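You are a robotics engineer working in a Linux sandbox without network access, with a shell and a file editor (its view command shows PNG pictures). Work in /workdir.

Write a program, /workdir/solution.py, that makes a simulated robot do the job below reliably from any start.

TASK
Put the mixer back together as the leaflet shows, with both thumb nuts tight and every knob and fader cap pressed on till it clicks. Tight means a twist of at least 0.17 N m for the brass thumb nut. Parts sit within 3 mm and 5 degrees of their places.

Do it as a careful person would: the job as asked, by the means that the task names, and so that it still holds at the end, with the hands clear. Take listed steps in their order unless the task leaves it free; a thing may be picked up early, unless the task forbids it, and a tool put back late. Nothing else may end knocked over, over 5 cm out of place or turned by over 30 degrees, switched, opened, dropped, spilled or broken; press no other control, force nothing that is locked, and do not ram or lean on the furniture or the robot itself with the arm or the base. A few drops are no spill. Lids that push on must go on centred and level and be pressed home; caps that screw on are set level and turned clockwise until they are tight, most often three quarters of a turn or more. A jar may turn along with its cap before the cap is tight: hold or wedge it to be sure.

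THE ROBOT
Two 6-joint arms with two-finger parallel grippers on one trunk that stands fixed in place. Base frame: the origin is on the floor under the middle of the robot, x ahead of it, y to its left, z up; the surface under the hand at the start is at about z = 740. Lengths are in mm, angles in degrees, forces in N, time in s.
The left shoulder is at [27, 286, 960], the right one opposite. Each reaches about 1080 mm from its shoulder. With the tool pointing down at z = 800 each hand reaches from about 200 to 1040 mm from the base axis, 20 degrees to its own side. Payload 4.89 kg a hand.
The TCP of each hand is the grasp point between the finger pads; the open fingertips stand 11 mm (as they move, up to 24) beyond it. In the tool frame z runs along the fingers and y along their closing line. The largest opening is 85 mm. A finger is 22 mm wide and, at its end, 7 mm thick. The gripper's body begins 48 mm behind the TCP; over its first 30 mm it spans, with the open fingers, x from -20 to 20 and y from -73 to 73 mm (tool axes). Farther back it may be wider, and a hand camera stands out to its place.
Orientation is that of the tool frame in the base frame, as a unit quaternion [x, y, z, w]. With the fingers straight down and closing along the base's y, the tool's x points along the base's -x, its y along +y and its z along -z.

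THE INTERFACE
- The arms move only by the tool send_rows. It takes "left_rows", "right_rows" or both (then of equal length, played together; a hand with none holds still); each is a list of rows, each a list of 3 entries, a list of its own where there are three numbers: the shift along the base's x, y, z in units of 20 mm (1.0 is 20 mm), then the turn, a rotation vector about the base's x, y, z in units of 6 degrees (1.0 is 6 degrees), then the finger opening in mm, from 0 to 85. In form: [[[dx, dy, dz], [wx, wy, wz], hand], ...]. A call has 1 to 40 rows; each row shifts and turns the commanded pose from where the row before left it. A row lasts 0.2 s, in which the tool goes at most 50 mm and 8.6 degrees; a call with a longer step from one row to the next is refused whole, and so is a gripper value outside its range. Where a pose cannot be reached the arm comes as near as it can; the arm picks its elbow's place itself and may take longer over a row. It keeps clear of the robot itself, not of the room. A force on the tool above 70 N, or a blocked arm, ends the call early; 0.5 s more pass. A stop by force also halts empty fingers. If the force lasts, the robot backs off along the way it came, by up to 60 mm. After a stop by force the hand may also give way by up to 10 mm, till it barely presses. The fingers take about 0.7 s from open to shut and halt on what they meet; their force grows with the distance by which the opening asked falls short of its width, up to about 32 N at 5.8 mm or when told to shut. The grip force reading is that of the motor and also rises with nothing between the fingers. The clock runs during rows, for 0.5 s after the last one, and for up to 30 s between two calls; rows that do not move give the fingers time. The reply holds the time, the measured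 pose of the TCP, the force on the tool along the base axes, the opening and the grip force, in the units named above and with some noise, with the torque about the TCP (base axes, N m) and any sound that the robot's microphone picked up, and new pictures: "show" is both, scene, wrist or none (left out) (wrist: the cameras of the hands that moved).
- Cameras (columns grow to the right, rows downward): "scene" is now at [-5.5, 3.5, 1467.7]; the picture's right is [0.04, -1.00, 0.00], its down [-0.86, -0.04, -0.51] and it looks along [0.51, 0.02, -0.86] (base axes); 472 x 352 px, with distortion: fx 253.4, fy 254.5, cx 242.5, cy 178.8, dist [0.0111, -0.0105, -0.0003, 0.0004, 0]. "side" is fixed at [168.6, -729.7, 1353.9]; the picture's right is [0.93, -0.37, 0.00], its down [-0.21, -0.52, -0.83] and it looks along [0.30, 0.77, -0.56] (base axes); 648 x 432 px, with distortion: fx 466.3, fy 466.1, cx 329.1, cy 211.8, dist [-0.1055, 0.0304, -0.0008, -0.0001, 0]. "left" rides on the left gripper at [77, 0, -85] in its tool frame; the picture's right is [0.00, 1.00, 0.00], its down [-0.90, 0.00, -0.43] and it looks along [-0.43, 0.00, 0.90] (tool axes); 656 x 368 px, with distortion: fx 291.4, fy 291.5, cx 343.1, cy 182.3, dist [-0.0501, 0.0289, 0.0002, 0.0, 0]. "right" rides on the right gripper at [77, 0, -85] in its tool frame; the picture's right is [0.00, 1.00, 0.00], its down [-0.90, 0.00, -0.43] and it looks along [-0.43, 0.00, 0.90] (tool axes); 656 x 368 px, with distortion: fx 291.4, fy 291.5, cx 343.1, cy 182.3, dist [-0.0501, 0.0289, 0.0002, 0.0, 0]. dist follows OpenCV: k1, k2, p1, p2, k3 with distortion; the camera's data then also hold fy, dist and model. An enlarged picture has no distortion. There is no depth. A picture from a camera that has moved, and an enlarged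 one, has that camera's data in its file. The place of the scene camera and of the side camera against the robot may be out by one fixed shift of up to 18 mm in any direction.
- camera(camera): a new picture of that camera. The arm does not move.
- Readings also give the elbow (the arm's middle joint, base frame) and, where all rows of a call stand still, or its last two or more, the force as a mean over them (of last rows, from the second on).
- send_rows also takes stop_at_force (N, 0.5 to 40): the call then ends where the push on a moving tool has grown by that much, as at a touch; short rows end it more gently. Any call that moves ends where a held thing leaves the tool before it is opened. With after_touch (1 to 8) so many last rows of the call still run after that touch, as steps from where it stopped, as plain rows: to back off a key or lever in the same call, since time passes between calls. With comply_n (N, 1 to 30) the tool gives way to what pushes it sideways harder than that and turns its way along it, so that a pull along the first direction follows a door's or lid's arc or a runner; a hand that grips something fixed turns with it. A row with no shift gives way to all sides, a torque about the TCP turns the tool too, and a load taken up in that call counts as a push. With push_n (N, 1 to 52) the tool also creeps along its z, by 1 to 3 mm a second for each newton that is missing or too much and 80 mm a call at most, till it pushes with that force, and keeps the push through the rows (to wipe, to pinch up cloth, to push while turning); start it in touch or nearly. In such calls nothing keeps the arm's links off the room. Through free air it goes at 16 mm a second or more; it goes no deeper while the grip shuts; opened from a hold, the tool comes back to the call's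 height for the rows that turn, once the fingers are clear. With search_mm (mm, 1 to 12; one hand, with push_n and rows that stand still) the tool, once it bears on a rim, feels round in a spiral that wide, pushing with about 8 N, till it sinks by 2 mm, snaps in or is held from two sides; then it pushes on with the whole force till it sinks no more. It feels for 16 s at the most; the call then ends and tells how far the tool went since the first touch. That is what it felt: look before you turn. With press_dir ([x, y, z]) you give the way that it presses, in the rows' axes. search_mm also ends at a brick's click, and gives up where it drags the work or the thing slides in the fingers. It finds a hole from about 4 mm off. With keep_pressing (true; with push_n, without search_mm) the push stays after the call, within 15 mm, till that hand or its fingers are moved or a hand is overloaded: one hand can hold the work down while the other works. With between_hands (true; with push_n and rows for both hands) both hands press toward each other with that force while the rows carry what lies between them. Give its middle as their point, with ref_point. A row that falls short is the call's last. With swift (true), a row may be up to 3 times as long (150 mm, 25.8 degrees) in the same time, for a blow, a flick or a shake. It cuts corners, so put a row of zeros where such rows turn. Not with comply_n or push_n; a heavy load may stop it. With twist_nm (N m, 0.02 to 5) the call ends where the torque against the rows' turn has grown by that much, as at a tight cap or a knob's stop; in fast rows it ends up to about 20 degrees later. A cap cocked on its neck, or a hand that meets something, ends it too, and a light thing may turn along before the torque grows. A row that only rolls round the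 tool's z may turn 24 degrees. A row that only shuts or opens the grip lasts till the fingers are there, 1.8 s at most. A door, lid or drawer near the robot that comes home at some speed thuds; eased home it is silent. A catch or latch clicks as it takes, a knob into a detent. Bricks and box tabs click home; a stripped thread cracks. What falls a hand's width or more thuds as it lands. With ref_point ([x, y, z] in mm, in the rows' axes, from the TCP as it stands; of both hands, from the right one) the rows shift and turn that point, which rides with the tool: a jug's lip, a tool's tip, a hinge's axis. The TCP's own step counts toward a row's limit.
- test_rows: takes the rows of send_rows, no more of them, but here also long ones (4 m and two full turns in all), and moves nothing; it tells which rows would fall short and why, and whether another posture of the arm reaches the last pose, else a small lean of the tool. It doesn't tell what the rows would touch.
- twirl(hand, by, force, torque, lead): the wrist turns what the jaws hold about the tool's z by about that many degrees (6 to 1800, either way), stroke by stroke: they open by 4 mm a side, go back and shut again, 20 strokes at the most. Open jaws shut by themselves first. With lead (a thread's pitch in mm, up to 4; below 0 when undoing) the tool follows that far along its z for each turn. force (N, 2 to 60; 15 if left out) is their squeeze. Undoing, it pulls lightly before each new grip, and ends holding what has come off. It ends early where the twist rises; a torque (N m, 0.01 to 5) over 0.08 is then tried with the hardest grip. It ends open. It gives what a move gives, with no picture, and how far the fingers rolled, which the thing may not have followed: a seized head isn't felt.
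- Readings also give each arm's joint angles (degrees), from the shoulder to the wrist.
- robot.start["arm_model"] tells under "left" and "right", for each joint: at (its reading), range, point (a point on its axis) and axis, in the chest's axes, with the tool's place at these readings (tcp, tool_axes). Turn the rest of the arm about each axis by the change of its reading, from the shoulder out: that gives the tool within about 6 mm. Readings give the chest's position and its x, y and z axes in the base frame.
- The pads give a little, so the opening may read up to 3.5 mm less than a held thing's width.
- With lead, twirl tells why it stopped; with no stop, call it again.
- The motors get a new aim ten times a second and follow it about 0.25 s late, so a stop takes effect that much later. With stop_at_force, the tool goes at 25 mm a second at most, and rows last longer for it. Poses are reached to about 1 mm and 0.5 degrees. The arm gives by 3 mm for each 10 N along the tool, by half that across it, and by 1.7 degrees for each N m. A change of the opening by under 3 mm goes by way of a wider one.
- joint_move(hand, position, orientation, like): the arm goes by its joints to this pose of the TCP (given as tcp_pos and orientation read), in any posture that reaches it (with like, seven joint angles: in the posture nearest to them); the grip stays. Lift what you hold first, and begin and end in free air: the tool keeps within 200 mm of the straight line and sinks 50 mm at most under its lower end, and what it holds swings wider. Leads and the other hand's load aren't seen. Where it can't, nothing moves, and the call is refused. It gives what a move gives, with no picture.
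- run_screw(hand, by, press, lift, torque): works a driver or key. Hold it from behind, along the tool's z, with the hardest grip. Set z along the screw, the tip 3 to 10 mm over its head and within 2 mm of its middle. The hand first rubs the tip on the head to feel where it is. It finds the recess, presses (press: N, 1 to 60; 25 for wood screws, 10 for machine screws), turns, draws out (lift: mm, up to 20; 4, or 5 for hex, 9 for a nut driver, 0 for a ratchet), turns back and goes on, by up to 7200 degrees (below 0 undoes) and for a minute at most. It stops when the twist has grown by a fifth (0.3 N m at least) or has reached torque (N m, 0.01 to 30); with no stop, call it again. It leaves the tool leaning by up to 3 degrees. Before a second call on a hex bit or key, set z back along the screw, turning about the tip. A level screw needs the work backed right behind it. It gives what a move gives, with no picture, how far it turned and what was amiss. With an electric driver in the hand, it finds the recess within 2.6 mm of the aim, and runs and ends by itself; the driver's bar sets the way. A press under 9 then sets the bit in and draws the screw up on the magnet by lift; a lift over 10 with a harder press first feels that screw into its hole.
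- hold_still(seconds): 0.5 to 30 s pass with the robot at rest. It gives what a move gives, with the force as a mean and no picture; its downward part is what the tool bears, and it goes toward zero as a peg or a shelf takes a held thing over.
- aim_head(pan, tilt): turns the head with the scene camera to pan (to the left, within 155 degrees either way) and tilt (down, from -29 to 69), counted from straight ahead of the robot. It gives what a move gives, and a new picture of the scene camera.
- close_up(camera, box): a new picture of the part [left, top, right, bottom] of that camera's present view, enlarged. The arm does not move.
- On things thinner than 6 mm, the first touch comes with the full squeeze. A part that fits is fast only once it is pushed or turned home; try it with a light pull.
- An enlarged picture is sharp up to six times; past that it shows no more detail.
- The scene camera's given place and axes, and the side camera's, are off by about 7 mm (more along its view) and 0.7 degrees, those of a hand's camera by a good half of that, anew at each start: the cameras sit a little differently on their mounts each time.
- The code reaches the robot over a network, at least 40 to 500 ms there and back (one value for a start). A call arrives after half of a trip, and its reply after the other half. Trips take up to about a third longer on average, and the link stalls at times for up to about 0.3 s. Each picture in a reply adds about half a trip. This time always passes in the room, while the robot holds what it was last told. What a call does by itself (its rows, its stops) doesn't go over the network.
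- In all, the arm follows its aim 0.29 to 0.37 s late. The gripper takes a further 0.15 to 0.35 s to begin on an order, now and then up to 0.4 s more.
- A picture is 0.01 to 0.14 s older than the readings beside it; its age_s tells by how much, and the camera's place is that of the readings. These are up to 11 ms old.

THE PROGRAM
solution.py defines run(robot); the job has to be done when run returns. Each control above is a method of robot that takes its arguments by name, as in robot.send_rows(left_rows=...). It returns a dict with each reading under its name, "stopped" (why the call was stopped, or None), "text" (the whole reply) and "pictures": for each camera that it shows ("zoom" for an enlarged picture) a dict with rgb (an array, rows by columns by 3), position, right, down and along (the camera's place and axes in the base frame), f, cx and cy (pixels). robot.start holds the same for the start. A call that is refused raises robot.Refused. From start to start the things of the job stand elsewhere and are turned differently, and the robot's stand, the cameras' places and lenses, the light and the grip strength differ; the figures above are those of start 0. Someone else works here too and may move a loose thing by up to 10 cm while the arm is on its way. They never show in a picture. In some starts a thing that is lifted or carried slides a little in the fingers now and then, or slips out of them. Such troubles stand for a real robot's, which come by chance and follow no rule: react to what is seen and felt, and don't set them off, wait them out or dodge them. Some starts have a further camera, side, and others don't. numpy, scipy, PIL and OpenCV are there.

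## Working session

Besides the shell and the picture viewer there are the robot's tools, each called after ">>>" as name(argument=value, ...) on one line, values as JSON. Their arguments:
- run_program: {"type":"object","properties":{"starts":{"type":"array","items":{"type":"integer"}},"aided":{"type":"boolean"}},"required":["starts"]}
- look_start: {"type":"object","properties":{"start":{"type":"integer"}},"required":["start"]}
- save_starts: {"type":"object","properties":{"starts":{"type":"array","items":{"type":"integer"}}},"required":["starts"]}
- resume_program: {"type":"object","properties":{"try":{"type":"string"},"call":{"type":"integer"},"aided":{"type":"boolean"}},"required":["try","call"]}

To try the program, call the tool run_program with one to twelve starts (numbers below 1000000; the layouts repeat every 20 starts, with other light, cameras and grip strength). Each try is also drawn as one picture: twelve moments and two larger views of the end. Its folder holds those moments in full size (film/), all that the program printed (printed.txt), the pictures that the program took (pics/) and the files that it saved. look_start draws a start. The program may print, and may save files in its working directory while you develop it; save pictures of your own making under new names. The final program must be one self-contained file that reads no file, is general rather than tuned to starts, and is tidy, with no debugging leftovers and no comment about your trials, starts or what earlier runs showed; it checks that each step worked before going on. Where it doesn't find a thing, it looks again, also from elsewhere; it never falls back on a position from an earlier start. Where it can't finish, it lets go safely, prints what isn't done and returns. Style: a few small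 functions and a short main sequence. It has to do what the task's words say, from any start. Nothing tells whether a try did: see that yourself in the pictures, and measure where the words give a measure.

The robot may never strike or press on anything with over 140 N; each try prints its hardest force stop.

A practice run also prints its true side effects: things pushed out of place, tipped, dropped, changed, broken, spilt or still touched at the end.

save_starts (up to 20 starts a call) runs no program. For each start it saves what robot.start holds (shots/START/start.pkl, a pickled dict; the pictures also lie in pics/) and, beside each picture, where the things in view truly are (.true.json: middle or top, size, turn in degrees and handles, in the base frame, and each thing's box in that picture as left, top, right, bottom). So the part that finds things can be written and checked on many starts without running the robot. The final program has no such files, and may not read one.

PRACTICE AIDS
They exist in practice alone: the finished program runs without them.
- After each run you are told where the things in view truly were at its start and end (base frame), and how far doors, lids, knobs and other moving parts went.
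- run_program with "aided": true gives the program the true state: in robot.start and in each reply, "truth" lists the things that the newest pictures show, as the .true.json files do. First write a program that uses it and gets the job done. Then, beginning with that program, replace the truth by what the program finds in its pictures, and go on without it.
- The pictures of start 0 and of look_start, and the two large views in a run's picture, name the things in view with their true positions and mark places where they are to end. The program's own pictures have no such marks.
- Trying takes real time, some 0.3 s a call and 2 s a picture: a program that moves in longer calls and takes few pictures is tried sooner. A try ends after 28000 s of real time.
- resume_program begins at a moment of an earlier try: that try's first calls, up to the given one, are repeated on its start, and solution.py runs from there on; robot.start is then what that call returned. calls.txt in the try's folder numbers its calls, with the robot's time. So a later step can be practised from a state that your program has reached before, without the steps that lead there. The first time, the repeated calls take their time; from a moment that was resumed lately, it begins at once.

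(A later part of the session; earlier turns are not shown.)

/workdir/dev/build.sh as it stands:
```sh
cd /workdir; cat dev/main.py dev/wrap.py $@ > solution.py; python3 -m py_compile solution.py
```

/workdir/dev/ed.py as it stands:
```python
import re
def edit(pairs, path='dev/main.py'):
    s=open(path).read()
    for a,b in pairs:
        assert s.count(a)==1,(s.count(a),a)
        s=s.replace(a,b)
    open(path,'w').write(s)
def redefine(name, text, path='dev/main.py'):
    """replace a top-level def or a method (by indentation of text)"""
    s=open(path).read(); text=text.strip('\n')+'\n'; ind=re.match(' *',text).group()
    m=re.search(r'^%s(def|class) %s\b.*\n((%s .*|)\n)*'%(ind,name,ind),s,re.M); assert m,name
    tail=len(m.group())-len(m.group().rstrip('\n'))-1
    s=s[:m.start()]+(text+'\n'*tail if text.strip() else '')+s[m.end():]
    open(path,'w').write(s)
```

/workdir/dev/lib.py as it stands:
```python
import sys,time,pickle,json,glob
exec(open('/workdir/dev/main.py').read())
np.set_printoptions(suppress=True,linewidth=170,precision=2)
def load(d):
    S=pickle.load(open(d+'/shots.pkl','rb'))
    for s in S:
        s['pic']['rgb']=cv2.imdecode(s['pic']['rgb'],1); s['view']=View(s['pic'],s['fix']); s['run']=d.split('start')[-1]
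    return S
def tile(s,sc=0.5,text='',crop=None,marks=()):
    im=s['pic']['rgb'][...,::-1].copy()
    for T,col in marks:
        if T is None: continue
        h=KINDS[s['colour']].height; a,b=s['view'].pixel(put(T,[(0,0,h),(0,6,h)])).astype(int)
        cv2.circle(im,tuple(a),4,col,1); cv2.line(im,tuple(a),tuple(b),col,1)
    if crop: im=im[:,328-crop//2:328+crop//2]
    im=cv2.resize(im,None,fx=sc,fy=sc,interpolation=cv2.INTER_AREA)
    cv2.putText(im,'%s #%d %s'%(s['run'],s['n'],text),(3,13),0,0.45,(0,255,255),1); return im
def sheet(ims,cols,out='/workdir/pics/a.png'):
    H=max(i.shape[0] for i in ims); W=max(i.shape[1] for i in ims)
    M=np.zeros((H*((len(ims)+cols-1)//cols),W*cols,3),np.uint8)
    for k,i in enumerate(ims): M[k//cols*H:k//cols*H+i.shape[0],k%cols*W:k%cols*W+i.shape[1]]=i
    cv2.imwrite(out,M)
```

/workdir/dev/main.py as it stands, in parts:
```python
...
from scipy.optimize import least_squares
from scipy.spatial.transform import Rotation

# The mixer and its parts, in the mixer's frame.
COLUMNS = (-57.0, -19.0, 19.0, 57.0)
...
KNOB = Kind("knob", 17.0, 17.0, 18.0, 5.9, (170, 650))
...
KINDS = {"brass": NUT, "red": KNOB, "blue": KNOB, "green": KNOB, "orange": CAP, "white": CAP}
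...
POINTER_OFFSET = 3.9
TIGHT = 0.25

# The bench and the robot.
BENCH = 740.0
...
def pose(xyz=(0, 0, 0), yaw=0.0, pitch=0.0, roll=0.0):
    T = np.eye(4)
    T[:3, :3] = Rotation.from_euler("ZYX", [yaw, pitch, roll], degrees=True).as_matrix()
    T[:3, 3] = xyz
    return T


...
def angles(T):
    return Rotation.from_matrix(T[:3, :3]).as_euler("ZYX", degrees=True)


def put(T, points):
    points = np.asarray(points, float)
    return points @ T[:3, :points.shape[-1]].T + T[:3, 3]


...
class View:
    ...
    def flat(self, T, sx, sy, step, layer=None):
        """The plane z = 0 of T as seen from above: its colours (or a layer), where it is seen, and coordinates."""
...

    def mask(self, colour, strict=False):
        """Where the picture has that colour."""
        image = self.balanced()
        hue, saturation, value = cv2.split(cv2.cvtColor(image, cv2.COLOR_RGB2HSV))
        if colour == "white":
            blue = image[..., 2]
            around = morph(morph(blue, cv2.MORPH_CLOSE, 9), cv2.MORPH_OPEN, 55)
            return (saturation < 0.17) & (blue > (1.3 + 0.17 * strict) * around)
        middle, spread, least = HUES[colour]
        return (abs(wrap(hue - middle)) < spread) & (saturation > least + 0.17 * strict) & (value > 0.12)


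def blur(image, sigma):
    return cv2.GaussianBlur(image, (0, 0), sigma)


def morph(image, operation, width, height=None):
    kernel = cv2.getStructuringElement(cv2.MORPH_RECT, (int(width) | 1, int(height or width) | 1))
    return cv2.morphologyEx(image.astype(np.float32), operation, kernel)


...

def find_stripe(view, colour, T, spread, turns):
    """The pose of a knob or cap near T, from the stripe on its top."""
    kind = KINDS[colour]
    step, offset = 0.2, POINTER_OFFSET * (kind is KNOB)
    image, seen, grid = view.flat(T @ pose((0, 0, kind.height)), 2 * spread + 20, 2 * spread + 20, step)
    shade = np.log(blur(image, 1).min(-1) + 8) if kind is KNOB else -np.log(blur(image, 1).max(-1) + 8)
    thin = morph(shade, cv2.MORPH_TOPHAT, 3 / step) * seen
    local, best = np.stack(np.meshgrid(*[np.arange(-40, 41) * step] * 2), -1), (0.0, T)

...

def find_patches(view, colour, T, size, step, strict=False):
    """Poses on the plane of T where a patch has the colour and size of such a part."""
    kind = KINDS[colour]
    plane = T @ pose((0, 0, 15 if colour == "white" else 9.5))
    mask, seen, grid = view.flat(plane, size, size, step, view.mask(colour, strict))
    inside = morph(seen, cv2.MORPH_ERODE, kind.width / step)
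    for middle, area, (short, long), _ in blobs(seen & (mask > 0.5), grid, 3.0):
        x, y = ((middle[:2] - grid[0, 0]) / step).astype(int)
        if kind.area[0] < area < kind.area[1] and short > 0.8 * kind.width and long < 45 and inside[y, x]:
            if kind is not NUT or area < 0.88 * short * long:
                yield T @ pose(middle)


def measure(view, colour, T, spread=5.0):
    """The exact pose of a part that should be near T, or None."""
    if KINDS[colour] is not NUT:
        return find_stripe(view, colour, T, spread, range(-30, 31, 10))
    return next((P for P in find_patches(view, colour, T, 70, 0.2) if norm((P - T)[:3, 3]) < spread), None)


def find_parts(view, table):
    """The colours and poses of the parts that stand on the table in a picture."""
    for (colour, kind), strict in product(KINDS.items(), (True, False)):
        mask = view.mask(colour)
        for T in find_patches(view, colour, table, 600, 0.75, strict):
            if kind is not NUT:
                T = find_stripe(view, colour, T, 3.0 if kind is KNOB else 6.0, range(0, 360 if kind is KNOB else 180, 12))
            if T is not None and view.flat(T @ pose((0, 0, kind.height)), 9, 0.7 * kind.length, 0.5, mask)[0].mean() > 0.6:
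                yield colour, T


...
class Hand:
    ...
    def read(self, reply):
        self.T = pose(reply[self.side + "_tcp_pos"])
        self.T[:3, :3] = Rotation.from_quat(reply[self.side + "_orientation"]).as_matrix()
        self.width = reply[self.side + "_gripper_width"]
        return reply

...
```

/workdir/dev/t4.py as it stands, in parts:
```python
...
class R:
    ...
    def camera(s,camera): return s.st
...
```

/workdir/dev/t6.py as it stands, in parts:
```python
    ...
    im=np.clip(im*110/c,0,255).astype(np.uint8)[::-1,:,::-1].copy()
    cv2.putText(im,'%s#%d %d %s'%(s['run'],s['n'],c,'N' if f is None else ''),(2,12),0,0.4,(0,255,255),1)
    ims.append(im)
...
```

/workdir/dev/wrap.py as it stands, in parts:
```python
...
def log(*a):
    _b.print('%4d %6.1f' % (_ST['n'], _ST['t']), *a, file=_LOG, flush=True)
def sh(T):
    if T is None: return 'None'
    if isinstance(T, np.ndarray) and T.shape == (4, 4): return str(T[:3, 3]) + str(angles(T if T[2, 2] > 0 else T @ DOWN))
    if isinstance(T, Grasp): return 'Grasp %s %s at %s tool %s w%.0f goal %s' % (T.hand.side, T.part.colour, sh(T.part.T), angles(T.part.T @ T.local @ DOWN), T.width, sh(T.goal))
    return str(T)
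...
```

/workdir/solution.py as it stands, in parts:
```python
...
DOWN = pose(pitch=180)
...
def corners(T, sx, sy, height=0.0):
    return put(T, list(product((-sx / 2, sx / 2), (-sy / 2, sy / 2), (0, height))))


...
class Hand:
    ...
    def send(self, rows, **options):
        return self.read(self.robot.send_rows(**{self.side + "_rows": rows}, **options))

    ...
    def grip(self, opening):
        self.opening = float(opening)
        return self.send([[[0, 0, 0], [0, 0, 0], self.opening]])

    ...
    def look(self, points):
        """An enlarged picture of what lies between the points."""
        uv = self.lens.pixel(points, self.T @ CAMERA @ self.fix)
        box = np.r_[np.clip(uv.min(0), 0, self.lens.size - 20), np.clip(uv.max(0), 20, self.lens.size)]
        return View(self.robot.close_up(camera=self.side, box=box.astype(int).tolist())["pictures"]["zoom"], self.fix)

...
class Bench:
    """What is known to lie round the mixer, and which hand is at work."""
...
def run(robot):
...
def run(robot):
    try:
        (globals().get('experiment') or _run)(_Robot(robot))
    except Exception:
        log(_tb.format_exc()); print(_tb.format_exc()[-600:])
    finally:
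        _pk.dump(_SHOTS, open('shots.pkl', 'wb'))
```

View /workdir/pics/a.png

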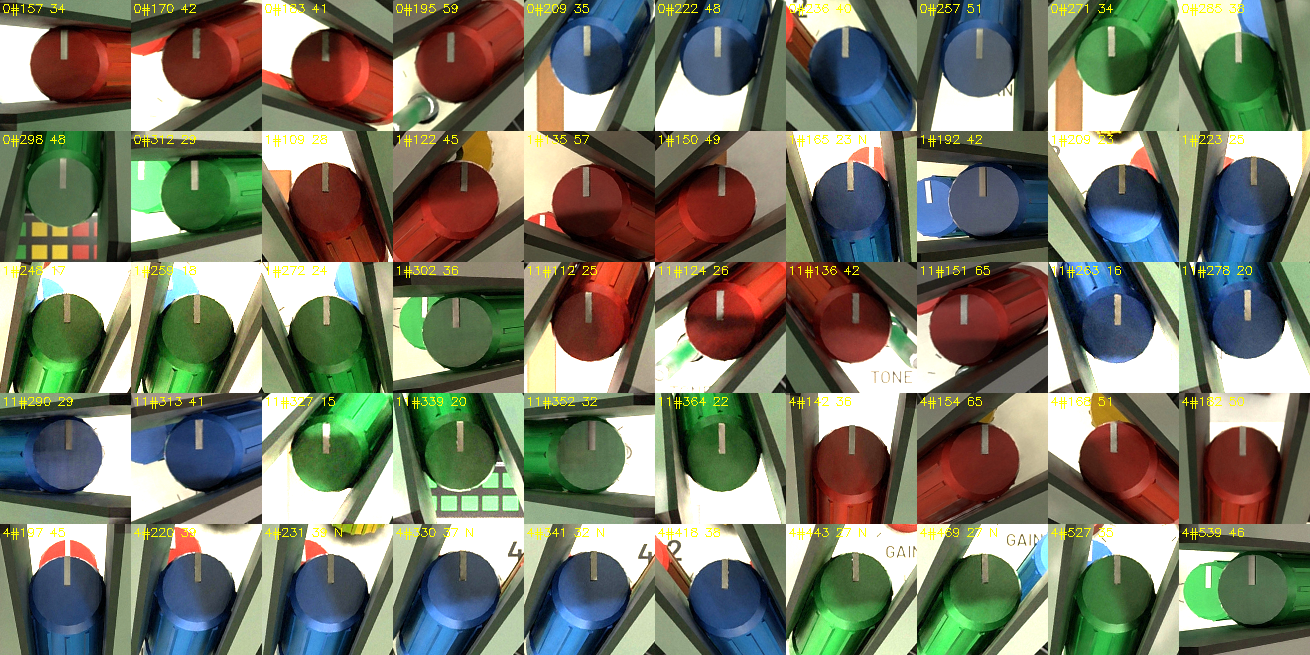

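```bash
cd /workdir; cp dev/main.py dev/main_011.py; cat dev/t5.py; cat > dev/e1.py <<'E'
import sys; sys.path.insert(0,'dev')
from ed import *
redefine('find_stripe','''
def stripe_model(kind, points, x=0.0, y=0.0, turn=0.0):
    """How much of each point the stripe of a part at that pose covers, and which points to judge it by."""
    u, v, _ = np.moveaxis(put(inv(pose((x, y, 0), turn)), points), -1, 0)
    along, across = (v - POINTER_OFFSET, u) if kind is KNOB else (u, v)
    cover = expit((kind.stripe / 2 - abs(along)) / 0.15) * expit((0.6 - abs(across)) / 0.15)
    return cover, (abs(across) < 1.7) & (abs(along) < kind.stripe / 2 + 1.1) & (v < 5.9)


def find_stripe(view, colour, T, spread, turns):
    """The pose of a knob or cap near T, from the stripe on its top."""
    kind, step, size = KINDS[colour], 0.2, 2 * spread + 20
    top = T @ pose((0, 0, kind.height))
    image, seen, grid = view.flat(top, size, size, step)
    shade = np.log(blur(image, 1).min(-1) + 8) if kind is KNOB else -np.log(blur(image, 1).max(-1) + 8)
    thin = morph(shade, cv2.MORPH_TOPHAT, 3 / step) * seen
    own = view.flat(top, size, size, step, view.mask(colour, -0.12))[0] if kind is KNOB else seen
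    likely = cv2.blur(morph(own, cv2.MORPH_CLOSE, 2.5 / step), (45, 45)) ** 3 * (norm(grid, axis=-1) < spread)
    local, best = np.stack(np.meshgrid(*[np.arange(-40, 41) * step] * 2), -1), (0.0, None)
    for turn in turns:
        cover, near = stripe_model(kind, local, turn=turn)
        kernel = near * (cover - cover[near].mean())
        score = cv2.filter2D(np.minimum(thin, 0.6), -1, (kernel / (kernel * cover).sum()).astype(np.float32)) * likely
        if score.max() > best[0]:
            best = score.max(), (*grid.reshape(-1, 2)[score.argmax()], turn)
    if best[0] < (0.24 if colour == "white" else 0.1):
        return None
    near = stripe_model(kind, grid, *best[1])[1]
    errors = lambda x: x[3] * stripe_model(kind, grid[near], *x[:3])[0] + x[4] - thin[near]
    result = least_squares(errors, (*best[1], best[0], 0), x_scale=(1, 1, 20, 1, 1))
    global Q; Q = (best[0], result.x[3], np.std(result.fun) / np.std(thin[near]))
    if np.std(result.fun) > 0.6 * np.std(thin[near]):
        return None
    return T @ pose((*result.x[:2], 0), result.x[2])
''')
edit([("import Rotation\n","import Rotation\nfrom scipy.special import expit\n"),
("def mask(self, colour, strict=False):\n        \"\"\"Where the picture has that colour.\"\"\"","def mask(self, colour, margin=0.0):\n        \"\"\"Where the picture has that colour, by that margin.\"\"\""),
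("(1.3 + 0.17 * strict)","(1.3 + margin)"),("least + 0.17 * strict) & (value > 0.12)","least + margin) & (value > 0.12 + min(margin, 0))"),
("step, strict=False):","step, margin=0.0):"),("view.mask(colour, strict))","view.mask(colour, margin))"),
("for (colour, kind), strict in product(KINDS.items(), (True, False)):","for (colour, kind), margin in product(KINDS.items(), (0.17, 0.0)):"),("0.75, strict)","0.75, margin)")])
E
python3 dev/e1.py; cat > dev/t8.py <<'E'
exec(open('/workdir/dev/lib.py').read())
S=[s for d in sys.argv[1:] for s in load(d)]
R={}
for s in S:
    if not s.get('colour') or s['colour']=='brass': continue
    Q=None; t=time.time()
    tag=s['tag'].split('/')[0]
    f=measure(s['view'],s['colour'],s['guess'],7.0 if tag=='take' else 5.0)
    o=s['found']; g=s['guess']
    e=lambda a,b: None if a is None or b is None else np.r_[(inv(a)@b)[:2,3],angles(inv(a)@b)[0]]
    d=e(o,f)
    R.setdefault((tag,KINDS[s['colour']].name),[]).append(np.r_[Q if Q else [np.nan]*3, d if d is not None else [np.nan]*3, e(g,f) if f is not None else [np.nan]*3])
    if d is None or norm(d[:2])>0.6 or abs(d[2])>2: print(s['run'],s['n'],tag,s['colour'],'old',e(g,o),'new',e(g,f),np.array(Q), '%.2fs'%(time.time()-t))
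for k,v in R.items():
    v=np.array(v); print(k,len(v)); print('  min',np.nanmin(v,0),'\n  med',np.nanmedian(v,0),'\n  max',np.nanmax(v,0))
E
python3 dev/t8.py runs/011_* | cut -c1-170
```

```text
import sys,time,pickle,json
exec(open('dev/main.py').read())
np.set_printoptions(suppress=True,linewidth=170,precision=1)
L=json.load(open('dev/layouts.json')); tiles=[]
COL={'red':(0,0,255),'blue':(255,0,0),'green':(0,255,0),'brass':(0,255,255),'orange':(0,128,255),'white':(255,255,255)}
for s in range(1,13):
    m=[t for t in L[str(s)] if t['name']=='open mixer'][0]; M=pose((*m['centre'][:2],787),m['yaw'])
    S=pickle.load(open(f'runs/006_start{s}/shots.pkl','rb')); out=[]; C=pose((M[0,3]+30,M[1,3]-130,740),-90)
    mos=None; found=[]; feet=[]; t=time.time()
    for x in S:
        if x['tag']!='parts': continue
        v=View(x['pic']); im,seen,g=v.flat(C,720,640,1.5)
        mos=im*seen[...,None] if mos is None else np.where(seen[...,None],im,mos)
        c=v.T[:3,3]+v.T[:3,2]*(740-v.T[2,3])/v.T[2,2]; table=pose(c)
        found+=[(c,T) for c,T in find_parts(v,table) if not (abs(put(inv(M),T[:3,3])[:2])<(101,135)).all()]
        feet+=[p for p in find_cards(v,table) if p[0]>M[0,3]+130 and not (abs(put(inv(M),p+47/(v.T[2,3]-740)*(v.T[:3,3]-p))[:2])<(108,142)).all()]
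    im=mos[::-1].clip(0,255).astype(np.uint8)[...,::-1].copy(); px=lambda p:(lambda q:(int(q[0]/1.5+240),int(213-q[1]/1.5)))(put(inv(C),p))
    for p in feet: cv2.circle(im,px(p),1,(255,0,255),-1)
    errs=[]
    for c,T in found:
        cv2.circle(im,px(T[:3,3]),13,COL[c],1); cv2.line(im,px(T[:3,3]),px(put(T,(0,25,0))),COL[c],1)
        tt=[t for t in L[str(s)] if t['name'].startswith(c) and norm(np.array(t['centre'][:2])-T[:2,3])<15]
        if tt and c!='brass': errs.append(wrap(angles(T)[0]-tt[0]['yaw']))
    print(s,len(found),np.abs(errs).max().round(),round(time.time()-t,1))
    cv2.putText(im,str(s),(4,16),0,0.6,(0,255,255),1); tiles.append(im)
cv2.imwrite('pics/a.png',cv2.resize(np.vstack([np.hstack(tiles[i:i+4]) for i in range(0,12,4)]),None,fx=0.75,fy=0.75,interpolation=cv2.INTER_AREA))
0 325 fit_part white old [0.27 2.07 0.79] new None [0.54 0.7  0.76] 0.03s
0 336 fit_part white old [0.02 1.53 0.73] new None [0.54 0.72 0.72] 0.03s
0 349 fit_part orange old [0.34 1.54 0.53] new None [0.51 0.57 0.78] 0.03s
1 165 fit_part blue old None new [-0.11  0.29  1.42] [0.64 0.63 0.25] 0.08s
1 248 fit_part green old [-5.22  3.23 -3.6 ] new [ 0.34  0.15 -0.32] [0.43 0.41 0.19] 0.08s
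11 290 fit_part blue old [  3.98   2.8  -10.34] new [ 0.62  0.7  -6.23] [0.23 0.23 0.3 ] 0.10s
11 301 fit_part blue old [0.64 0.66 1.21] new [ 0.52  0.48 -0.82] [0.31 0.32 0.31] 0.09s
4 154 fit_part red old [ 0.32 -0.04 -3.72] new [ 0.48 -0.07 -0.67] [0.68 1.19 0.21] 0.09s
4 197 fit_part blue old [ 0.24  2.83 -2.31] new [ 0.35 -0.24  0.5 ] [0.67 0.74 0.22] 0.08s
4 220 fit_part blue old [-3.35  4.87 15.3 ] new [ 0.21  0.5  -0.99] [0.34 0.34 0.32] 0.08s
4 231 fit_part blue old None new [ 0.54  0.18 -1.71] [0.3  0.29 0.38] 0.10s
4 242 fit_part blue old [-0.75  5.74 31.92] new [ 0.58  0.49 -1.35] [0.27 0.27 0.34] 0.11s
4 253 fit_part blue old None new [ 0.38  0.47 -0.72] [0.29 0.29 0.41] 0.11s
4 264 fit_part blue old None new [ 0.4   0.43 -0.87] [0.28 0.27 0.39] 0.11s
4 275 fit_part blue old [-3.31  4.81  9.62] new [ 0.75  0.41 -2.19] [0.32 0.33 0.35] 0.10s
4 286 fit_part blue old None new [ 0.48  0.68 -3.71] [0.28 0.28 0.34] 0.11s
4 297 fit_part blue old None new [-4.79  3.76 -1.11] [0.29 1.1  0.34] 0.11s
4 308 fit_part blue old None new [ 0.34  0.66 -4.08] [0.28 0.28 0.35] 0.11s
4 319 fit_part blue old [-3.68  4.23 12.17] new [ 0.68  0.67 -1.35] [0.27 0.26 0.4 ] 0.11s
4 330 fit_part blue old None new [ -3.41   5.86 -12.14] [0.27 0.75 0.53] 0.12s
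4 341 fit_part blue old None new [1.15 0.8  1.94] [0.3  0.3  0.33] 0.13s
4 352 fit_part blue old None new [0.55 0.41 0.31] [0.3  0.29 0.29] 0.11s
4 363 fit_part blue old None new [ 0.51  0.71 -0.43] [0.29 0.28 0.23] 0.11s
4 374 fit_part blue old None new [0.9  1.19 0.96] [0.3  0.3  0.28] 0.11s
4 385 fit_part blue old None new [-2.81  5.59 -6.94] [0.23 0.79 0.49] 0.12s
4 396 fit_part blue old None new [0.55 0.29 0.49] [0.27 0.27 0.31] 0.11s
4 407 fit_part blue old None new [1.01 1.04 0.14] [0.25 0.24 0.39] 0.11s
4 431 fit_part blue old [0.9  1.18 2.51] new [ 0.72  1.27 -0.3 ] [0.56 0.55 0.23] 0.11s
4 443 fit_part green old None new [1.02 0.86 2.17] [0.46 0.46 0.24] 0.11s
4 469 fit_part green old None new [ 0.57  0.58 -0.39] [0.38 0.36 0.27] 0.13s
4 480 fit_part green old None new [1.17 0.73 1.44] [0.52 0.52 0.2 ] 0.11s
4 491 fit_part green old None new [0.84 0.87 1.03] [0.4  0.4  0.27] 0.11s
4 502 fit_part green old None new [ 0.81  0.27 -0.36] [0.38 0.37 0.24] 0.11s
('fit_part', 'knob') 169
  min [  0.23   0.23   0.09  -2.93  -5.16 -33.27  -4.79  -2.42 -12.14] 
  med [ 0.68  0.95  0.2   0.   -0.09  0.05 -0.03  0.14 -0.08] 
  max [0.75 1.49 0.53 5.74 0.53 4.12 3.34 5.86 2.17]
('assemble', 'knob') 46
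  min [ 0.43  0.44  0.11 -0.03 -0.25 -0.52 -1.41 -1.34 -4.43] 
  med [ 0.68  1.11  0.21  0.   -0.12  0.03  0.11  0.08  0.04] 
  max [0.71 1.6  0.27 0.05 0.07 0.93 1.32 1.92 5.66]
('fit_part', 'fader cap') 36
  min [ 0.51  0.57  0.07 -0.07 -0.02 -0.54 -0.78 -1.56 -1.41] 
  med [ 0.68  1.1   0.17  0.02  0.   -0.02 -0.19  0.14 -0.03] 
  max [0.7  1.57 0.78 0.44 0.05 0.34 1.62 1.58 0.94]
('assemble', 'fader cap') 16
  min [ 0.62  0.88  0.12 -0.07 -0.01 -0.34 -0.52 -0.95 -0.93] 
  med [ 0.67  1.33  0.16  0.    0.   -0.05 -0.14 -0.26  0.27] 
  max [0.69 1.55 0.29 0.05 0.02 0.1  1.09 0.39 1.28]
```

```bash
cd /workdir; sed -i "s|s\['tag'\].split('/')\[0\]|s['tag'].split('/')[1]|" dev/t8.py; cat > dev/t9.py <<'E'
exec(open('/workdir/dev/lib.py').read())
ims=[]
for a in sys.argv[1:]:
    d,ns=a.split(':'); S={s['n']:s for s in load(glob.glob('runs/'+d)[0])}
    for n in ns.split(','):
        s=S[int(n)]; k=KINDS[s['colour']]; g=s['guess']@pose((0,0,k.height))
        im,_,_=s['view'].flat(g,34,34,0.15); c=im[90:130,90:130].max(-1).mean()
        im=np.clip(im*130/c,0,255).astype(np.uint8)[::-1,:,::-1].copy()
        cv2.putText(im,'%s#%d %d'%(s['run'],s['n'],c),(2,12),0,0.4,(0,255,255),1); ims.append(im)
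        m=s['view'].flat(g,34,34,0.15,s['view'].mask(s['colour'],-0.12))[0]
        ims.append(np.dstack([np.clip(m[::-1]*255,0,255).astype(np.uint8)]*3))
sheet(ims,6)
E
python3 dev/t9.py 011_start0:325,336,349 011_start4:297,330,385 011_start11:290
```

```text
(no output)
```

View /workdir/pics/a.png

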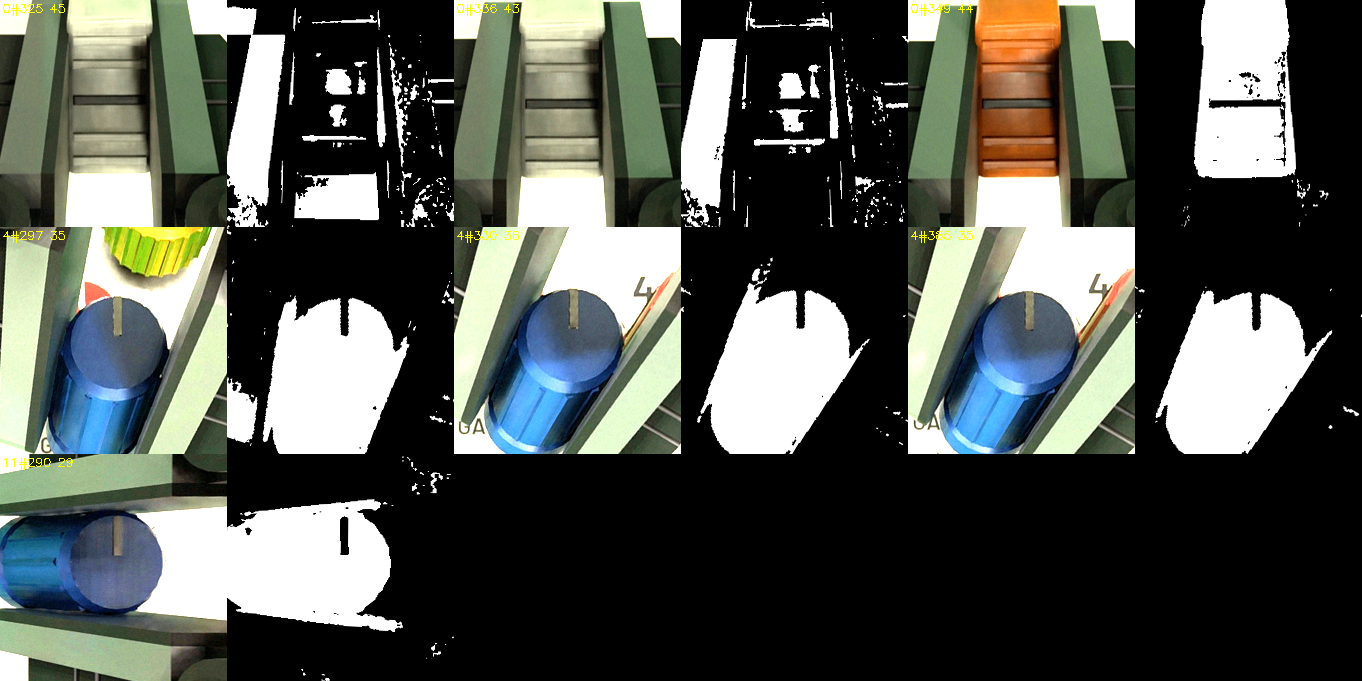

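```bash
cd /workdir; cat > dev/e1.py <<'E'
import sys; sys.path.insert(0,'dev')
from ed import *
edit([("""    shade = np.log(blur(image, 1).min(-1) + 8) if kind is KNOB else -np.log(blur(image, 1).max(-1) + 8)
""","""    light = np.log(blur(image, 1) + 6)
    shade = light.min(-1) - WD * light[..., ("red", "green", "blue").index(colour)] if kind is KNOB else -light.max(-1)
"""),("kind.stripe / 2 + 1.1) & (v < 5.9)","kind.stripe / 2 + (1.1 if kind is KNOB else 0.6)) & (v < 5.9)"),
("> 0.6 * np.std","> 0.7 * np.std"),("TIGHT = 0.25\n","TIGHT = 0.25\nWD = float(__import__('os').environ.get('WD', 0.7))\n")])
E
python3 dev/e1.py; for w in 0.6 1.0; do echo WD $w; WD=$w python3 dev/t8.py runs/011_* | cut -c1-170 | grep -v "^4 [2345].*old None new \[ *[01]\." | tail -42; WD=$w python3 dev/t5.py | tr '\n' ';'; done
```

```text
WD 0.6
0 325 fit_held white old [0.27 2.07 0.79] new [-0.57  2.09  0.38] [0.56 0.77 0.63] 0.04s
0 336 fit_held white old [0.02 1.53 0.73] new [-0.76  1.55  1.11] [0.55 0.79 0.54] 0.05s
0 349 fit_held orange old [0.34 1.54 0.53] new [-0.37  1.57  1.  ] [0.54 0.64 0.65] 0.04s
0 372 fit_held orange old [0.31 1.07 0.76] new [-0.5   1.08  0.61] [0.6  0.75 0.4 ] 0.04s
1 165 fit_held blue old None new [-0.16  0.22  0.88] [0.53 0.52 0.32] 0.10s
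1 248 fit_held green old [-5.22  3.23 -3.6 ] new [ 0.35  0.1  -0.02] [0.35 0.34 0.2 ] 0.10s
1 352 fit_held orange old [-0.94  0.43 -0.04] new [-0.06  0.42 -0.65] [0.58 0.95 0.41] 0.04s
11 112 fit_held red old [-0.26  0.55 -1.75] new [-0.16  0.05  0.3 ] [0.73 0.66 0.22] 0.09s
11 290 fit_held blue old [  3.98   2.8  -10.34] new [ 0.64  0.7  -2.54] [0.27 0.27 0.35] 0.11s
11 389 fit_held orange old [-0.66 -0.17 -0.02] new [ 0.11 -0.13 -0.17] [0.59 1.19 0.25] 0.03s
11 416 fit_held white old [-0.55  0.61 -0.07] new [ 0.12  0.64 -0.16] [0.58 1.13 0.3 ] 0.03s
4 154 fit_held red old [ 0.32 -0.04 -3.72] new [ 0.47 -0.09 -0.4 ] [0.67 1.11 0.23] 0.10s
4 197 fit_held blue old [ 0.24  2.83 -2.31] new [ 0.34 -0.29  0.01] [0.65 0.65 0.24] 0.10s
4 220 fit_held blue old [-3.35  4.87 15.3 ] new [ 0.3   0.44 -0.05] [0.31 0.31 0.33] 0.09s
4 242 fit_held blue old [-0.75  5.74 31.92] new [ 0.61  0.38 -0.43] [0.28 0.27 0.37] 0.09s
4 275 fit_held blue old [-3.31  4.81  9.62] new [ 0.84  0.26 -0.68] [0.31 0.31 0.37] 0.09s
4 319 fit_held blue old [-3.68  4.23 12.17] new [ 0.73  0.57 -0.24] [0.28 0.28 0.41] 0.08s
4 431 fit_held blue old [0.9  1.18 2.51] new [ 0.77  1.23 -0.3 ] [0.45 0.44 0.27] 0.08s
('take', 'knob') 85
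  min [ 0.48  0.47  0.11 -0.03 -0.2  -0.35 -1.78 -2.46 -3.08] 
  med [ 0.68  0.87  0.23  0.   -0.12  0.01 -0.13 -0.09  0.1 ] 
  max [ 0.71  1.37  0.3   0.04 -0.02  0.39  3.33  1.57  2.16]
('fit_held', 'knob') 84
  min [  0.23   0.24   0.14  -2.91  -5.27 -32.35  -3.77  -1.12  -2.54] 
  med [ 0.52  0.51  0.27  0.02 -0.09  0.22  0.35  0.21 -0.09] 
  max [0.73 1.23 0.45 5.76 0.39 7.8  1.9  1.25 2.2 ]
('fit_part', 'knob') 46
  min [ 0.37  0.37  0.09 -0.03 -0.29 -0.47 -1.39 -1.37 -4.71] 
  med [ 0.66  0.96  0.25  0.   -0.13  0.02  0.1   0.07  0.04] 
  max [0.71 1.48 0.32 0.06 0.04 0.96 1.33 1.89 5.58]
('take', 'fader cap') 19
  min [ 0.66  1.11  0.07 -0.07 -0.01 -0.12 -0.78 -1.56 -0.61] 
  med [ 0.69  1.35  0.11  0.01  0.   -0.   -0.    0.03  0.  ] 
  max [0.7  1.62 0.18 0.04 0.02 0.07 1.62 1.37 0.41]
('fit_held', 'fader cap') 17
  min [ 0.54  0.64  0.25 -0.84 -0.02 -0.61 -0.76 -0.7  -1.5 ] 
  med [ 0.58  1.02  0.39  0.44  0.02 -0.15 -0.37  0.42 -0.17] 
  max [0.62 1.23 0.65 0.88 0.05 0.47 0.68 2.09 1.11]
('fit_part', 'fader cap') 16
  min [ 0.62  0.92  0.12 -0.07 -0.01 -0.34 -0.52 -0.95 -0.94] 
  med [ 0.66  1.4   0.16  0.    0.   -0.05 -0.14 -0.26  0.27] 
  max [0.68 1.6  0.3  0.05 0.02 0.11 1.09 0.39 1.28]
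1 65 4.0 17.0;2 58 2.0 21.8;3 74 5.0 20.6;4 76 3.0 14.5;5 75 3.0 18.5;6 70 5.0 22.8;7 71 5.0 21.9;8 61 3.0 15.8;9 65 3.0 23.5;10 63 17.0 21.1;11 66 12.0 19.6;12 76 3.0 20.4;WD 1.0
1 122 fit_held red old [ 1.14  0.51 -0.98] new [ 1.05 -0.1  -1.33] [0.67 0.82 0.24] 0.11s
1 165 fit_held blue old None new [-0.21  0.11  0.39] [0.41 0.41 0.37] 0.11s
1 248 fit_held green old [-5.22  3.23 -3.6 ] new [ 0.36 -0.03  0.25] [0.26 0.25 0.24] 0.12s
1 302 fit_held green old [-0.66 -0.72 -0.85] new [-0.47 -1.11  1.2 ] [0.18 0.18 0.21] 0.11s
1 352 fit_held orange old [-0.94  0.43 -0.04] new [-0.06  0.42 -0.65] [0.58 0.95 0.41] 0.05s
11 112 fit_held red old [-0.26  0.55 -1.75] new [-0.13 -0.02  0.93] [0.64 0.54 0.18] 0.11s
11 290 fit_held blue old [  3.98   2.8  -10.34] new [0.62 0.68 0.29] [0.29 0.29 0.41] 0.12s
11 352 fit_held green old [ 0.7   0.95 -1.9 ] new [0.49 0.81 0.12] [0.18 0.18 0.33] 0.11s
11 389 fit_held orange old [-0.66 -0.17 -0.02] new [ 0.11 -0.13 -0.17] [0.59 1.19 0.25] 0.04s
11 416 fit_held white old [-0.55  0.61 -0.07] new [ 0.12  0.64 -0.16] [0.58 1.13 0.3 ] 0.04s
4 154 fit_held red old [ 0.32 -0.04 -3.72] new [ 0.47 -0.11 -0.09] [0.67 1.01 0.26] 0.11s
4 197 fit_held blue old [ 0.24  2.83 -2.31] new [ 0.33 -0.39 -0.41] [0.54 0.54 0.26] 0.11s
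4 220 fit_held blue old [-3.35  4.87 15.3 ] new [0.38 0.4  0.97] [0.27 0.27 0.39] 0.14s
4 242 fit_held blue old [-0.75  5.74 31.92] new [0.66 0.25 0.72] [0.26 0.26 0.41] 0.11s
4 275 fit_held blue old [-3.31  4.81  9.62] new [0.94 0.22 1.1 ] [0.29 0.28 0.43] 0.12s
4 319 fit_held blue old [-3.68  4.23 12.17] new [0.78 0.5  0.9 ] [0.27 0.27 0.44] 0.11s
4 431 fit_held blue old [0.9  1.18 2.51] new [ 0.82  1.18 -0.47] [0.31 0.31 0.32] 0.10s
4 539 fit_held green old [ 1.43  0.15 -0.17] new [-7.28 -0.7  -1.31] [0.24 0.69 0.1 ] 0.11s
('take', 'knob') 85
  min [ 0.32  0.31  0.14 -0.04 -0.23 -0.47 -1.78 -2.5  -3.18] 
  med [ 0.67  0.76  0.26  0.   -0.15  0.02 -0.14 -0.14  0.1 ] 
  max [ 0.7   1.25  0.35  0.06 -0.05  0.49  3.33  1.53  2.2 ]
('fit_held', 'knob') 84
  min [  0.18   0.18   0.1   -8.71  -5.4  -31.21  -7.28  -1.12  -2.  ] 
  med [ 0.36  0.38  0.3   0.03 -0.13  0.25  0.36  0.18  0.19] 
  max [ 0.69  1.08  0.49  5.78  0.34 10.63  1.99  1.18  1.97]
('fit_part', 'knob') 46
  min [ 0.24  0.24  0.14 -0.05 -0.37 -0.57 -1.37 -1.38 -4.93] 
  med [ 0.64  0.83  0.28 -0.   -0.15 -0.07  0.1   0.06 -0.05] 
  max [0.71 1.36 0.42 0.08 0.02 0.99 1.33 1.84 5.44]
('take', 'fader cap') 19
  min [ 0.66  1.11  0.07 -0.07 -0.01 -0.12 -0.78 -1.56 -0.61] 
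  med [ 0.69  1.35  0.11  0.01  0.   -0.   -0.    0.03  0.  ] 
  max [0.7  1.62 0.18 0.04 0.02 0.07 1.62 1.37 0.41]
('fit_held', 'fader cap') 17
  min [ 0.54  0.64  0.25 -0.84 -0.02 -0.61 -0.76 -0.7  -1.5 ] 
  med [ 0.58  1.02  0.39  0.44  0.02 -0.15 -0.37  0.42 -0.17] 
  max [0.62 1.23 0.65 0.88 0.05 0.47 0.68 2.09 1.11]
('fit_part', 'fader cap') 16
  min [ 0.62  0.92  0.12 -0.07 -0.01 -0.34 -0.52 -0.95 -0.94] 
  med [ 0.66  1.4   0.16  0.    0.   -0.05 -0.14 -0.26  0.27] 
  max [0.68 1.6  0.3  0.05 0.02 0.11 1.09 0.39 1.28]
1 65 5.0 17.2;2 58 3.0 14.7;3 74 6.0 21.0;4 76 4.0 19.7;5 75 8.0 16.5;6 70 6.0 16.7;7 71 8.0 19.1;8 61 9.0 16.8;9 65 16.0 15.8;10 61 5.0 19.1;11 66 16.0 18.8;12 76 7.0 16.3;
```

```bash
cd /workdir; python3 - <<'E'
import sys; sys.path.insert(0,'dev')
from ed import *
edit([("WD = float(__import__('os').environ.get('WD', 0.7))\n",""),("WD * light","0.7 * light"),("    global Q; Q = (best[0], result.x[3], np.std(result.fun) / np.std(thin[near]))\n","")])
E
python3 dev/sum.py -v runs/011_start1 runs/011_start0 | cut -c1-200; head -3 runs/011_start1/calls.txt | cut -c1-200
```

```text
## runs/011_start1
  plate
  OK  scan002000 scan112111 scan244322 scan244322 scan244422 scan244422 | #67 r brass(386,-28) y0 m(-0.6 -0.5 0°) m(0.6 -0.3 0°) SEARCH m(-0.2 -0.1 -0°)
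  OK  | #86 r brass(543,-203) y0 m(0.0 0.5 0°) m(0.3 0.4 -0°) m(-0.3 0.4 -0°)
  OK  | #102 r red(430,-4) y-19 m(0.8 -0.6 0°) m(-0.4 -0.2 0°) m(-0.5 0.2 -1°)
  OK  | #115 r red(408,-96) y44 m(-0.6 -0.1 0°) m(1.1 0.5 -1°) m(0.3 0.3 -1°)
  OK  | #128 r red(594,13) y53 m(-0.3 0.1 1°) m(-0.7 -0.8 1°) m(-0.6 0.2 -0°)
  OK  | #143 r red(524,-61) y51 m(-0.8 0.4 -0°) m(0.2 -1.3 -1°) m(0.4 0.0 -0°)
  OK  | #158 r blue(569,-111) y-15 m(0.1 -0.3 0°) m:None fit_held:False spot(569,-111) | #169 r blue(569,-111) y-15 m(-1.7 0.7 1°) m(-0.2 0.4 -1°) m(-0.4 0.5 6°)
  OK  | #185 r blue(594,-23) y-77 m(-0.1 0.9 0°) m(-0.2 -0.7 -1°) m(-0.8 -0.4 2°)
  OK  | #200 l blue(310,146) y-5 m(0.7 1.7 1°) m(1.7 -1.0 0°) m(-0.1 0.5 -0°)
  OK  | #216 l blue(266,192) y90 m(3.3 -2.3 2°) m(1.9 0.9 1°) fit_held:False spot(266,192) | #227 l blue(266,192) y92 m(-0.6 -0.2 -0°) m(1.7 0.6 -1°) m(0.3 0.7 0°)
  OK  | #239 r green(490,-135) y17 m(-0.5 -0.4 -1°) m(-5.2 3.2 -4°) fit_held:False spot(506,-138) | #252 r green(506,-138) y17 m(0.4 0.3 -0°) m(0.1 -0.3 1°) m(0.1 0.5 -3°)
  OK  | #265 r green(310,-149) y-19 m(-0.0 -0.2 1°) m(-0.2 -0.6 1°) m(-0.3 0.7 0°)
  OK  | #280 r green(470,-73) y77 m(-0.7 -0.0 0°) m(0.1 -0.8 -0°) m(0.2 0.6 -1°)
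  OK  | #295 r green(640,110) y-19 m(-0.2 -0.3 1°) m(-0.7 -0.7 -1°) m(-0.6 0.0 3°)
  OK  | #307 r white(482,-7) y13 m(0.1 0.8 -0°) m(0.2 0.4 -1°) SEARCH m(-0.3 -0.3 1°)
  OK  | #322 r orange(325,-75) y-81 m(-0.4 0.2 0°) m(-0.5 0.9 -1°) m(-0.4 -0.3 0°)
  OK  | #336 r orange(544,30) y46 lean-35 STAGE m(-0.5 0.4 0°) spot(538,2) | #345 r orange(538,2) y46 m(1.7 -0.9 0°) m(-0.9 0.4 -0°) m(-0.5 -1.0 0°)
  OK  | #358 r white(361,-129) y-15 m(0.2 0.5 0°) m(-0.5 0.2 -0°) m(-0.2 -0.5 0°)
  end 371 981.4 | yaws -0 -0 -1 -1 -0 -0 6 2 -0 0 -3 0 -1 3 1 0 0 0
## runs/011_start0
  plate #40 STOP:the held thing left the tool; the commanded pose is now the fit_plate:False
  OK  scan030101 scan041111 scan042321 scan143421 scan144422 scan144422 | #78 r brass(678,-229) y0 m(0.5 0.2 0°) m(0.5 -0.1 0°) SEARCH m(0.4 0.6 0°)
  OK  scan044422 scan044422 scan044422 scan044422 scan044422 scan044422 scan044422 scan044422 scan144422 scan144422 scan144422 scan144422 | #133 r brass(562,-244) y-42 m(0.1 -0.3 0°) m(-0.5 0.0 -0°) S
  OK  | #150 r red(303,-180) y1 m(-1.0 -1.2 -0°) m(-0.3 0.2 -0°) m(-0.1 0.2 -1°)
  OK  | #163 r red(223,-154) y1 m(-0.4 -0.8 0°) m(-0.1 0.4 -1°) m(0.5 -0.3 -0°)
  OK  | #176 r red(268,101) y-4 m(-0.4 -0.4 1°) m(-0.3 -0.5 1°) m(0.1 0.5 -1°)
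  OK  | #188 r red(360,-148) y72 m(-1.0 -0.9 -1°) m(-1.6 -0.3 -1°) m(0.3 -1.1 -0°)
  OK  | #202 r blue(625,-147) y-57 m(0.5 -0.0 0°) m(-0.7 1.5 -2°) m(0.8 -0.5 4°)
  OK  | #215 r blue(424,-160) y-70 m(0.6 -0.0 0°) m(-0.6 1.0 -0°) m(1.3 -0.8 -2°)
  OK  | #229 r blue(584,-37) y76 m(-1.5 0.5 -0°) m(-1.3 0.5 -0°) m(0.1 1.3 -2°)
  OK  | #241 r blue(218,-264) y-2 lean20 STAGE m(0.7 0.4 1°) spot(223,-154) | #250 r blue(223,-154) y-86 m(-1.8 -1.3 -1°) m(-0.7 0.9 -2°) SEARCH+snap m(1.3 -1.1 -2°)
  OK  | #264 r green(283,-92) y-16 m(0.5 0.1 1°) m(-0.4 1.1 0°) m(0.2 -0.3 3°)
  OK  | #278 r green(559,-205) y-25 m(-0.4 0.2 -0°) m(-1.2 -0.4 -0°) m(0.4 2.1 3°)
  OK  | #291 r green(497,-180) y-85 m(0.2 0.3 -0°) m(-0.6 1.1 -2°) m(1.3 -1.0 -1°)
  OK  | #305 r green(489,-146) y-89 m(0.2 -0.1 0°) m(-0.3 0.4 0°) m(-0.0 -0.1 1°)
  OK  | #318 r white(579,-3) y-2 m(0.9 0.1 0°) m(0.3 2.1 1°) fit_held:False spot(573,-141) | #329 r white(573,-141) y-2 m(-0.3 -0.5 0°) m(0.0 1.5 1°) SEARCH+snap m(0.9 0.3 -0°)
  OK  | #342 r orange(430,-203) y-5 m(0.9 -0.1 0°) m(0.3 1.5 0°) SEARCH+snap m(1.2 -0.1 -0°)
  OK  | #356 r orange(255,-231) y24 lean20 STAGE m(0.4 1.4 -0°) spot(261,-222) | #365 r orange(261,-222) y-65 m(-0.8 -1.6 0°) m(0.3 1.1 1°) SEARCH+snap m(0.8 0.2 -1°)
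  OK  | #379 r white(228,31) y-74 m(-0.1 -0.0 -1°) m(-0.7 1.5 0°) m(1.0 -0.6 0°)
  end 393 1213.6 | yaws 0 0 -1 -0 -1 -0 4 -2 -2 -2 3 3 -1 1 -0 -0 -1 0
1 1.9 s send_rows
2 5.1 s send_rows
3 5.3 s camera
```

```bash
cd /workdir; awk '$1>=169 && $1<=185' runs/011_start1/log.txt | cut -c1-220; cat > dev/x1.py <<'E'

def experiment(robot):
    r = robot.start
    print(r['right_tcp_pos'], r['right_gripper_width'])
    def show(tag, r):
        T = pose(r['right_tcp_pos']); T[:3,:3] = Rotation.from_quat(r['right_orientation']).as_matrix()
        print(tag, sh(T), r['right_wrist_force'], r['right_wrist_torque'], r['stopped'], r.get('heard'))
    show('start', robot.hold_still(seconds=0.5))
    for i in range(4):
        r = robot.send_rows(right_rows=[[[0,0,0],[0,0,-0.25],0]]*2, twist_nm=0.15); show('turn', r)
    r = robot.send_rows(right_rows=[[[0,0,0],[0,0,0],28]])
    r = robot.send_rows(right_rows=[[[0,0,1],[0,0,0],28]]*2, show='wrist')
E
sh dev/build.sh dev/x1.py
```

```text
 169  627.3 plan Grasp right blue at [ 569.1 -111.7  739.6][-117.2    0.     0. ] tool [-15.2   0.   -0. ] w17 goal [516.2 216.6 786.6][-90.2   0.   -0. ] 
 171  629.5 measure [ 570.5 -110.5  739.6][-116.2    0.     0. ] blue off [-1.7  0.7  0. ][1. 0. 0.]
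 173  632.9     ['take', 'move'] {'stop_at_force': 8} [570.4, -112.6, 768.3] F [0.0, 0.2, 0.0] w 29.5  
 174  634.2 take [ 0.4  0.  28.8][102.2   0.3   0.2] w 17.3
 176  639.6 measure [516.3 218.9 816.1][-90.8   0.4   0.3] blue off [-0.2  0.4  0. ][-0.8  0.   0. ]
 181  646.6     ['press_on', 'move'] {'stop_at_force': 10} [516.2, 216.8, 817.4] F [0.6, -1.0, 0.8] w 17.3  
 182  648.5     ['press_on', 'move'] {'stop_at_force': 25} [516.3, 216.4, 815.4] F [-0.9, -2.8, 17.0] w 17.3  {'heard': 'snap'}
 182  648.5 press_on True 
 182  648.5 fit_held True 
 185  651.5 measure [516.7 217.  786.6][-84.4   0.   -0. ] blue off [-0.4  0.5 -0. ][5.9 0.  0. ]
 185  651.5 fit_part True =========== blue [-57.   43.5]
 185  651.5 plan Grasp right blue at [594.3 -23.3 739.6][102.3   0.    0. ] tool [-77.7  -0.    0. ] w17 goal [516.1 178.6 786.6][-90.2   0.   -0. ] 
```

>>> resume_program(try="011_start1", call=182)

```text
start 1: the program ran to its end; ended at 658 s after 7 calls; force stops 0; side effects: none; picture: runs/012_start1/film.png
truly, at the start (base frame, mm): open mixer middle [475.0, 160.0, 770.0], turned -90.0 degrees; mixer faceplate middle [440.0, 388.0, 751.0], turned -89.0 degrees; brass thumb nut middle [543.0, -203.0, 747.0], turned 125.0 degrees; brass thumb nut middle [386.0, -29.0, 747.0], turned -71.0 degrees; red mixer knob middle [431.0, -4.0, 749.0], turned -133.0 degrees; red mixer knob middle [525.0, -61.0, 749.0], turned 16.0 degrees; red mixer knob middle [409.0, -97.0, 749.0], turned 3.0 degrees; red mixer knob middle [596.0, 13.0, 749.0], turned -102.0 degrees; blue mixer knob middle [271.0, 192.0, 749.0], turned 20.0 degrees; blue mixer knob middle [594.0, -23.0, 749.0], turned 103.0 degrees; blue mixer knob middle [570.0, -112.0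, 749.0], turned -117.0 degrees; blue mixer knob middle [311.0, 147.0, 749.0], turned -119.0 degrees; green mixer knob middle [642.0, 111.0, 749.0], turned 155.0 degrees; green mixer knob middle [471.0, -74.0, 749.0], turned 6.0 degrees; green mixer knob middle [491.0, -135.0, 749.0], turned -54.0 degrees; green mixer knob middle [311.0, -149.0, 749.0], turned -126.0 degrees
truly, at the end (base frame, mm): open mixer middle [475.0, 160.0, 770.0], turned -90.0 degrees; mixer faceplate middle [475.0, 159.0, 795.0], turned -90.0 degrees; brass thumb nut middle [584.0, 159.0, 794.0], turned 108.0 degrees; brass thumb nut middle [363.0, 160.0, 794.0], turned -100.0 degrees; red mixer knob middle [550.0, 217.0, 797.0], turned -91.0 degrees; red mixer knob middle [550.0, 103.0, 797.0], turned -90.0 degrees; red mixer knob middle [550.0, 179.0, 797.0], turned -91.0 degrees; red mixer knob middle [550.0, 141.0, 797.0], turned -91.0 degrees; blue mixer knob middle [271.0, 192.0, 749.0], turned 20.0 degrees; blue mixer knob middle [594.0, -23.0, 749.0], turned 103.0 degrees; blue mixer knob middle [517.0, 217.0, 797.0], turned -91.0 degrees; blue mixer knob middle [311.0, 147.0, 749.0], turned -119.0 degrees; green mixer knob middle [642.0, 111.0, 749.0], turned 155.0 degrees; green mixer knob middle [471.0, -74.0, 749.0], turned 6.0 degrees; green mixer knob middle [491.0, -135.0, 749.0], turned -54.0 degrees; green mixer knob middle [311.0, -149.0, 749.0], turned -126.0 degrees
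[516.4, 216.6, 815.3] 17.4
start [516.4 216.7 814.6][12.6  0.  -0.2] [0.4, -3.0, 17.5] [-0.07, 0.0, -0.02] None None
turn [516.2 216.7 814. ][ 9.5 -0.3 -0.3] [2.8, -4.4, 15.0] [-0.02, -0.02, 0.01] None None
turn [516.3 216.8 814. ][ 6.5 -0.2 -0.5] [3.2, -4.8, 15.7] [-0.09, -0.01, -0.03] None None
turn [516.2 216.7 814. ][ 3.7 -0.3 -0.4] [2.5, -0.9, 14.7] [-0.04, -0.02, -0.01] None None
turn [516.3 216.7 813.9][ 0.5  0.1 -0.2] [-0.9, -2.3, 16.3] [-0.07, 0.05, 0.03] None None
```

```bash
cd /workdir; cat > dev/res.py <<'E'
# usage: res.py RUN CALL body.py -> builds solution.py with a restore(robot) that gives a Bench as of that call
import sys,pickle,subprocess
S=pickle.load(open('runs/%s/shots.pkl'%sys.argv[1],'rb')); n=int(sys.argv[2]); st={}
for s in S:
    if s['n']<=n+3 and s['mixer'] is not None: st[s['side']]=(s['fix'].tolist(),s['mixer'].tolist())
open('dev/_x.py','w').write('''
_STATE=%r
def restore(robot, grips={}):
    robot.start=dict(robot.start); robot.start['pictures']={s:robot.camera(camera=s)['pictures'][s] for s in ('left','right')}
    robot.start['arm_model']={s:{'point':[[27,y,0]]} for s,y in (('left',286),('right',-286))}
    b=Bench(robot)
    for s,(fix,m) in _STATE.items():
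        h=getattr(b,s); h.fix=np.array(fix); h.mixer=np.array(m); h.opening=grips.get(s,h.width)
    return b
'''%st+open(sys.argv[3]).read())
subprocess.run('sh dev/build.sh dev/_x.py',shell=True)
E
python3 - <<'E'
import pickle,glob
for f in glob.glob('/workdir/shots/*/start.pkl')[:3]:
    s=pickle.load(open(f,'rb')); print(s['arm_model']['left']['point'][0], s['chest position'], list(s['pictures']))
E
cat > dev/x1.py <<'E'

def experiment(robot):
    b = restore(robot, {'right': 0}); h = b.right
    goal = h.mixer @ pose((-57, 43.5, 0))
    def show(tag):
        T = measure(h.look(corners(goal, 40, 40, 18)), 'blue', goal)
        r = robot.hold_still(seconds=0.5)
        print(tag, 'tool %.1f' % angles(h.T @ DOWN)[0], 'knob', sh(inv(goal) @ T), r['right_wrist_force'], r['right_wrist_torque'])
    show('start')
    h.send([[[0,0,0.2],[0,0,0],0]]); show('lift')
    for k in (-1,-1,-1,-1,1,1,1,1,1,1,1,1):
        h.send([[[0,0,0],[0,0,0.25*k],0]]*3, twist_nm=0.15); show('turn')
    h.grip(28); show('open')
    h.send([[[0,0,1],[0,0,0],28]]*2); show('up')
E
python3 dev/res.py 011_start1 182 dev/x1.py
```

```text
[60.0, 420.0, 0.0] [-0.0, 0.0, 959.9] ['scene', 'right', 'left', 'side']
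[60.0, 420.0, 0.0] [-0.1, -0.1, 959.9] ['scene', 'right', 'left', 'side']
[60.0, 420.0, 0.0] [-0.1, 0.1, 959.8] ['scene', 'right', 'left', 'side']
```

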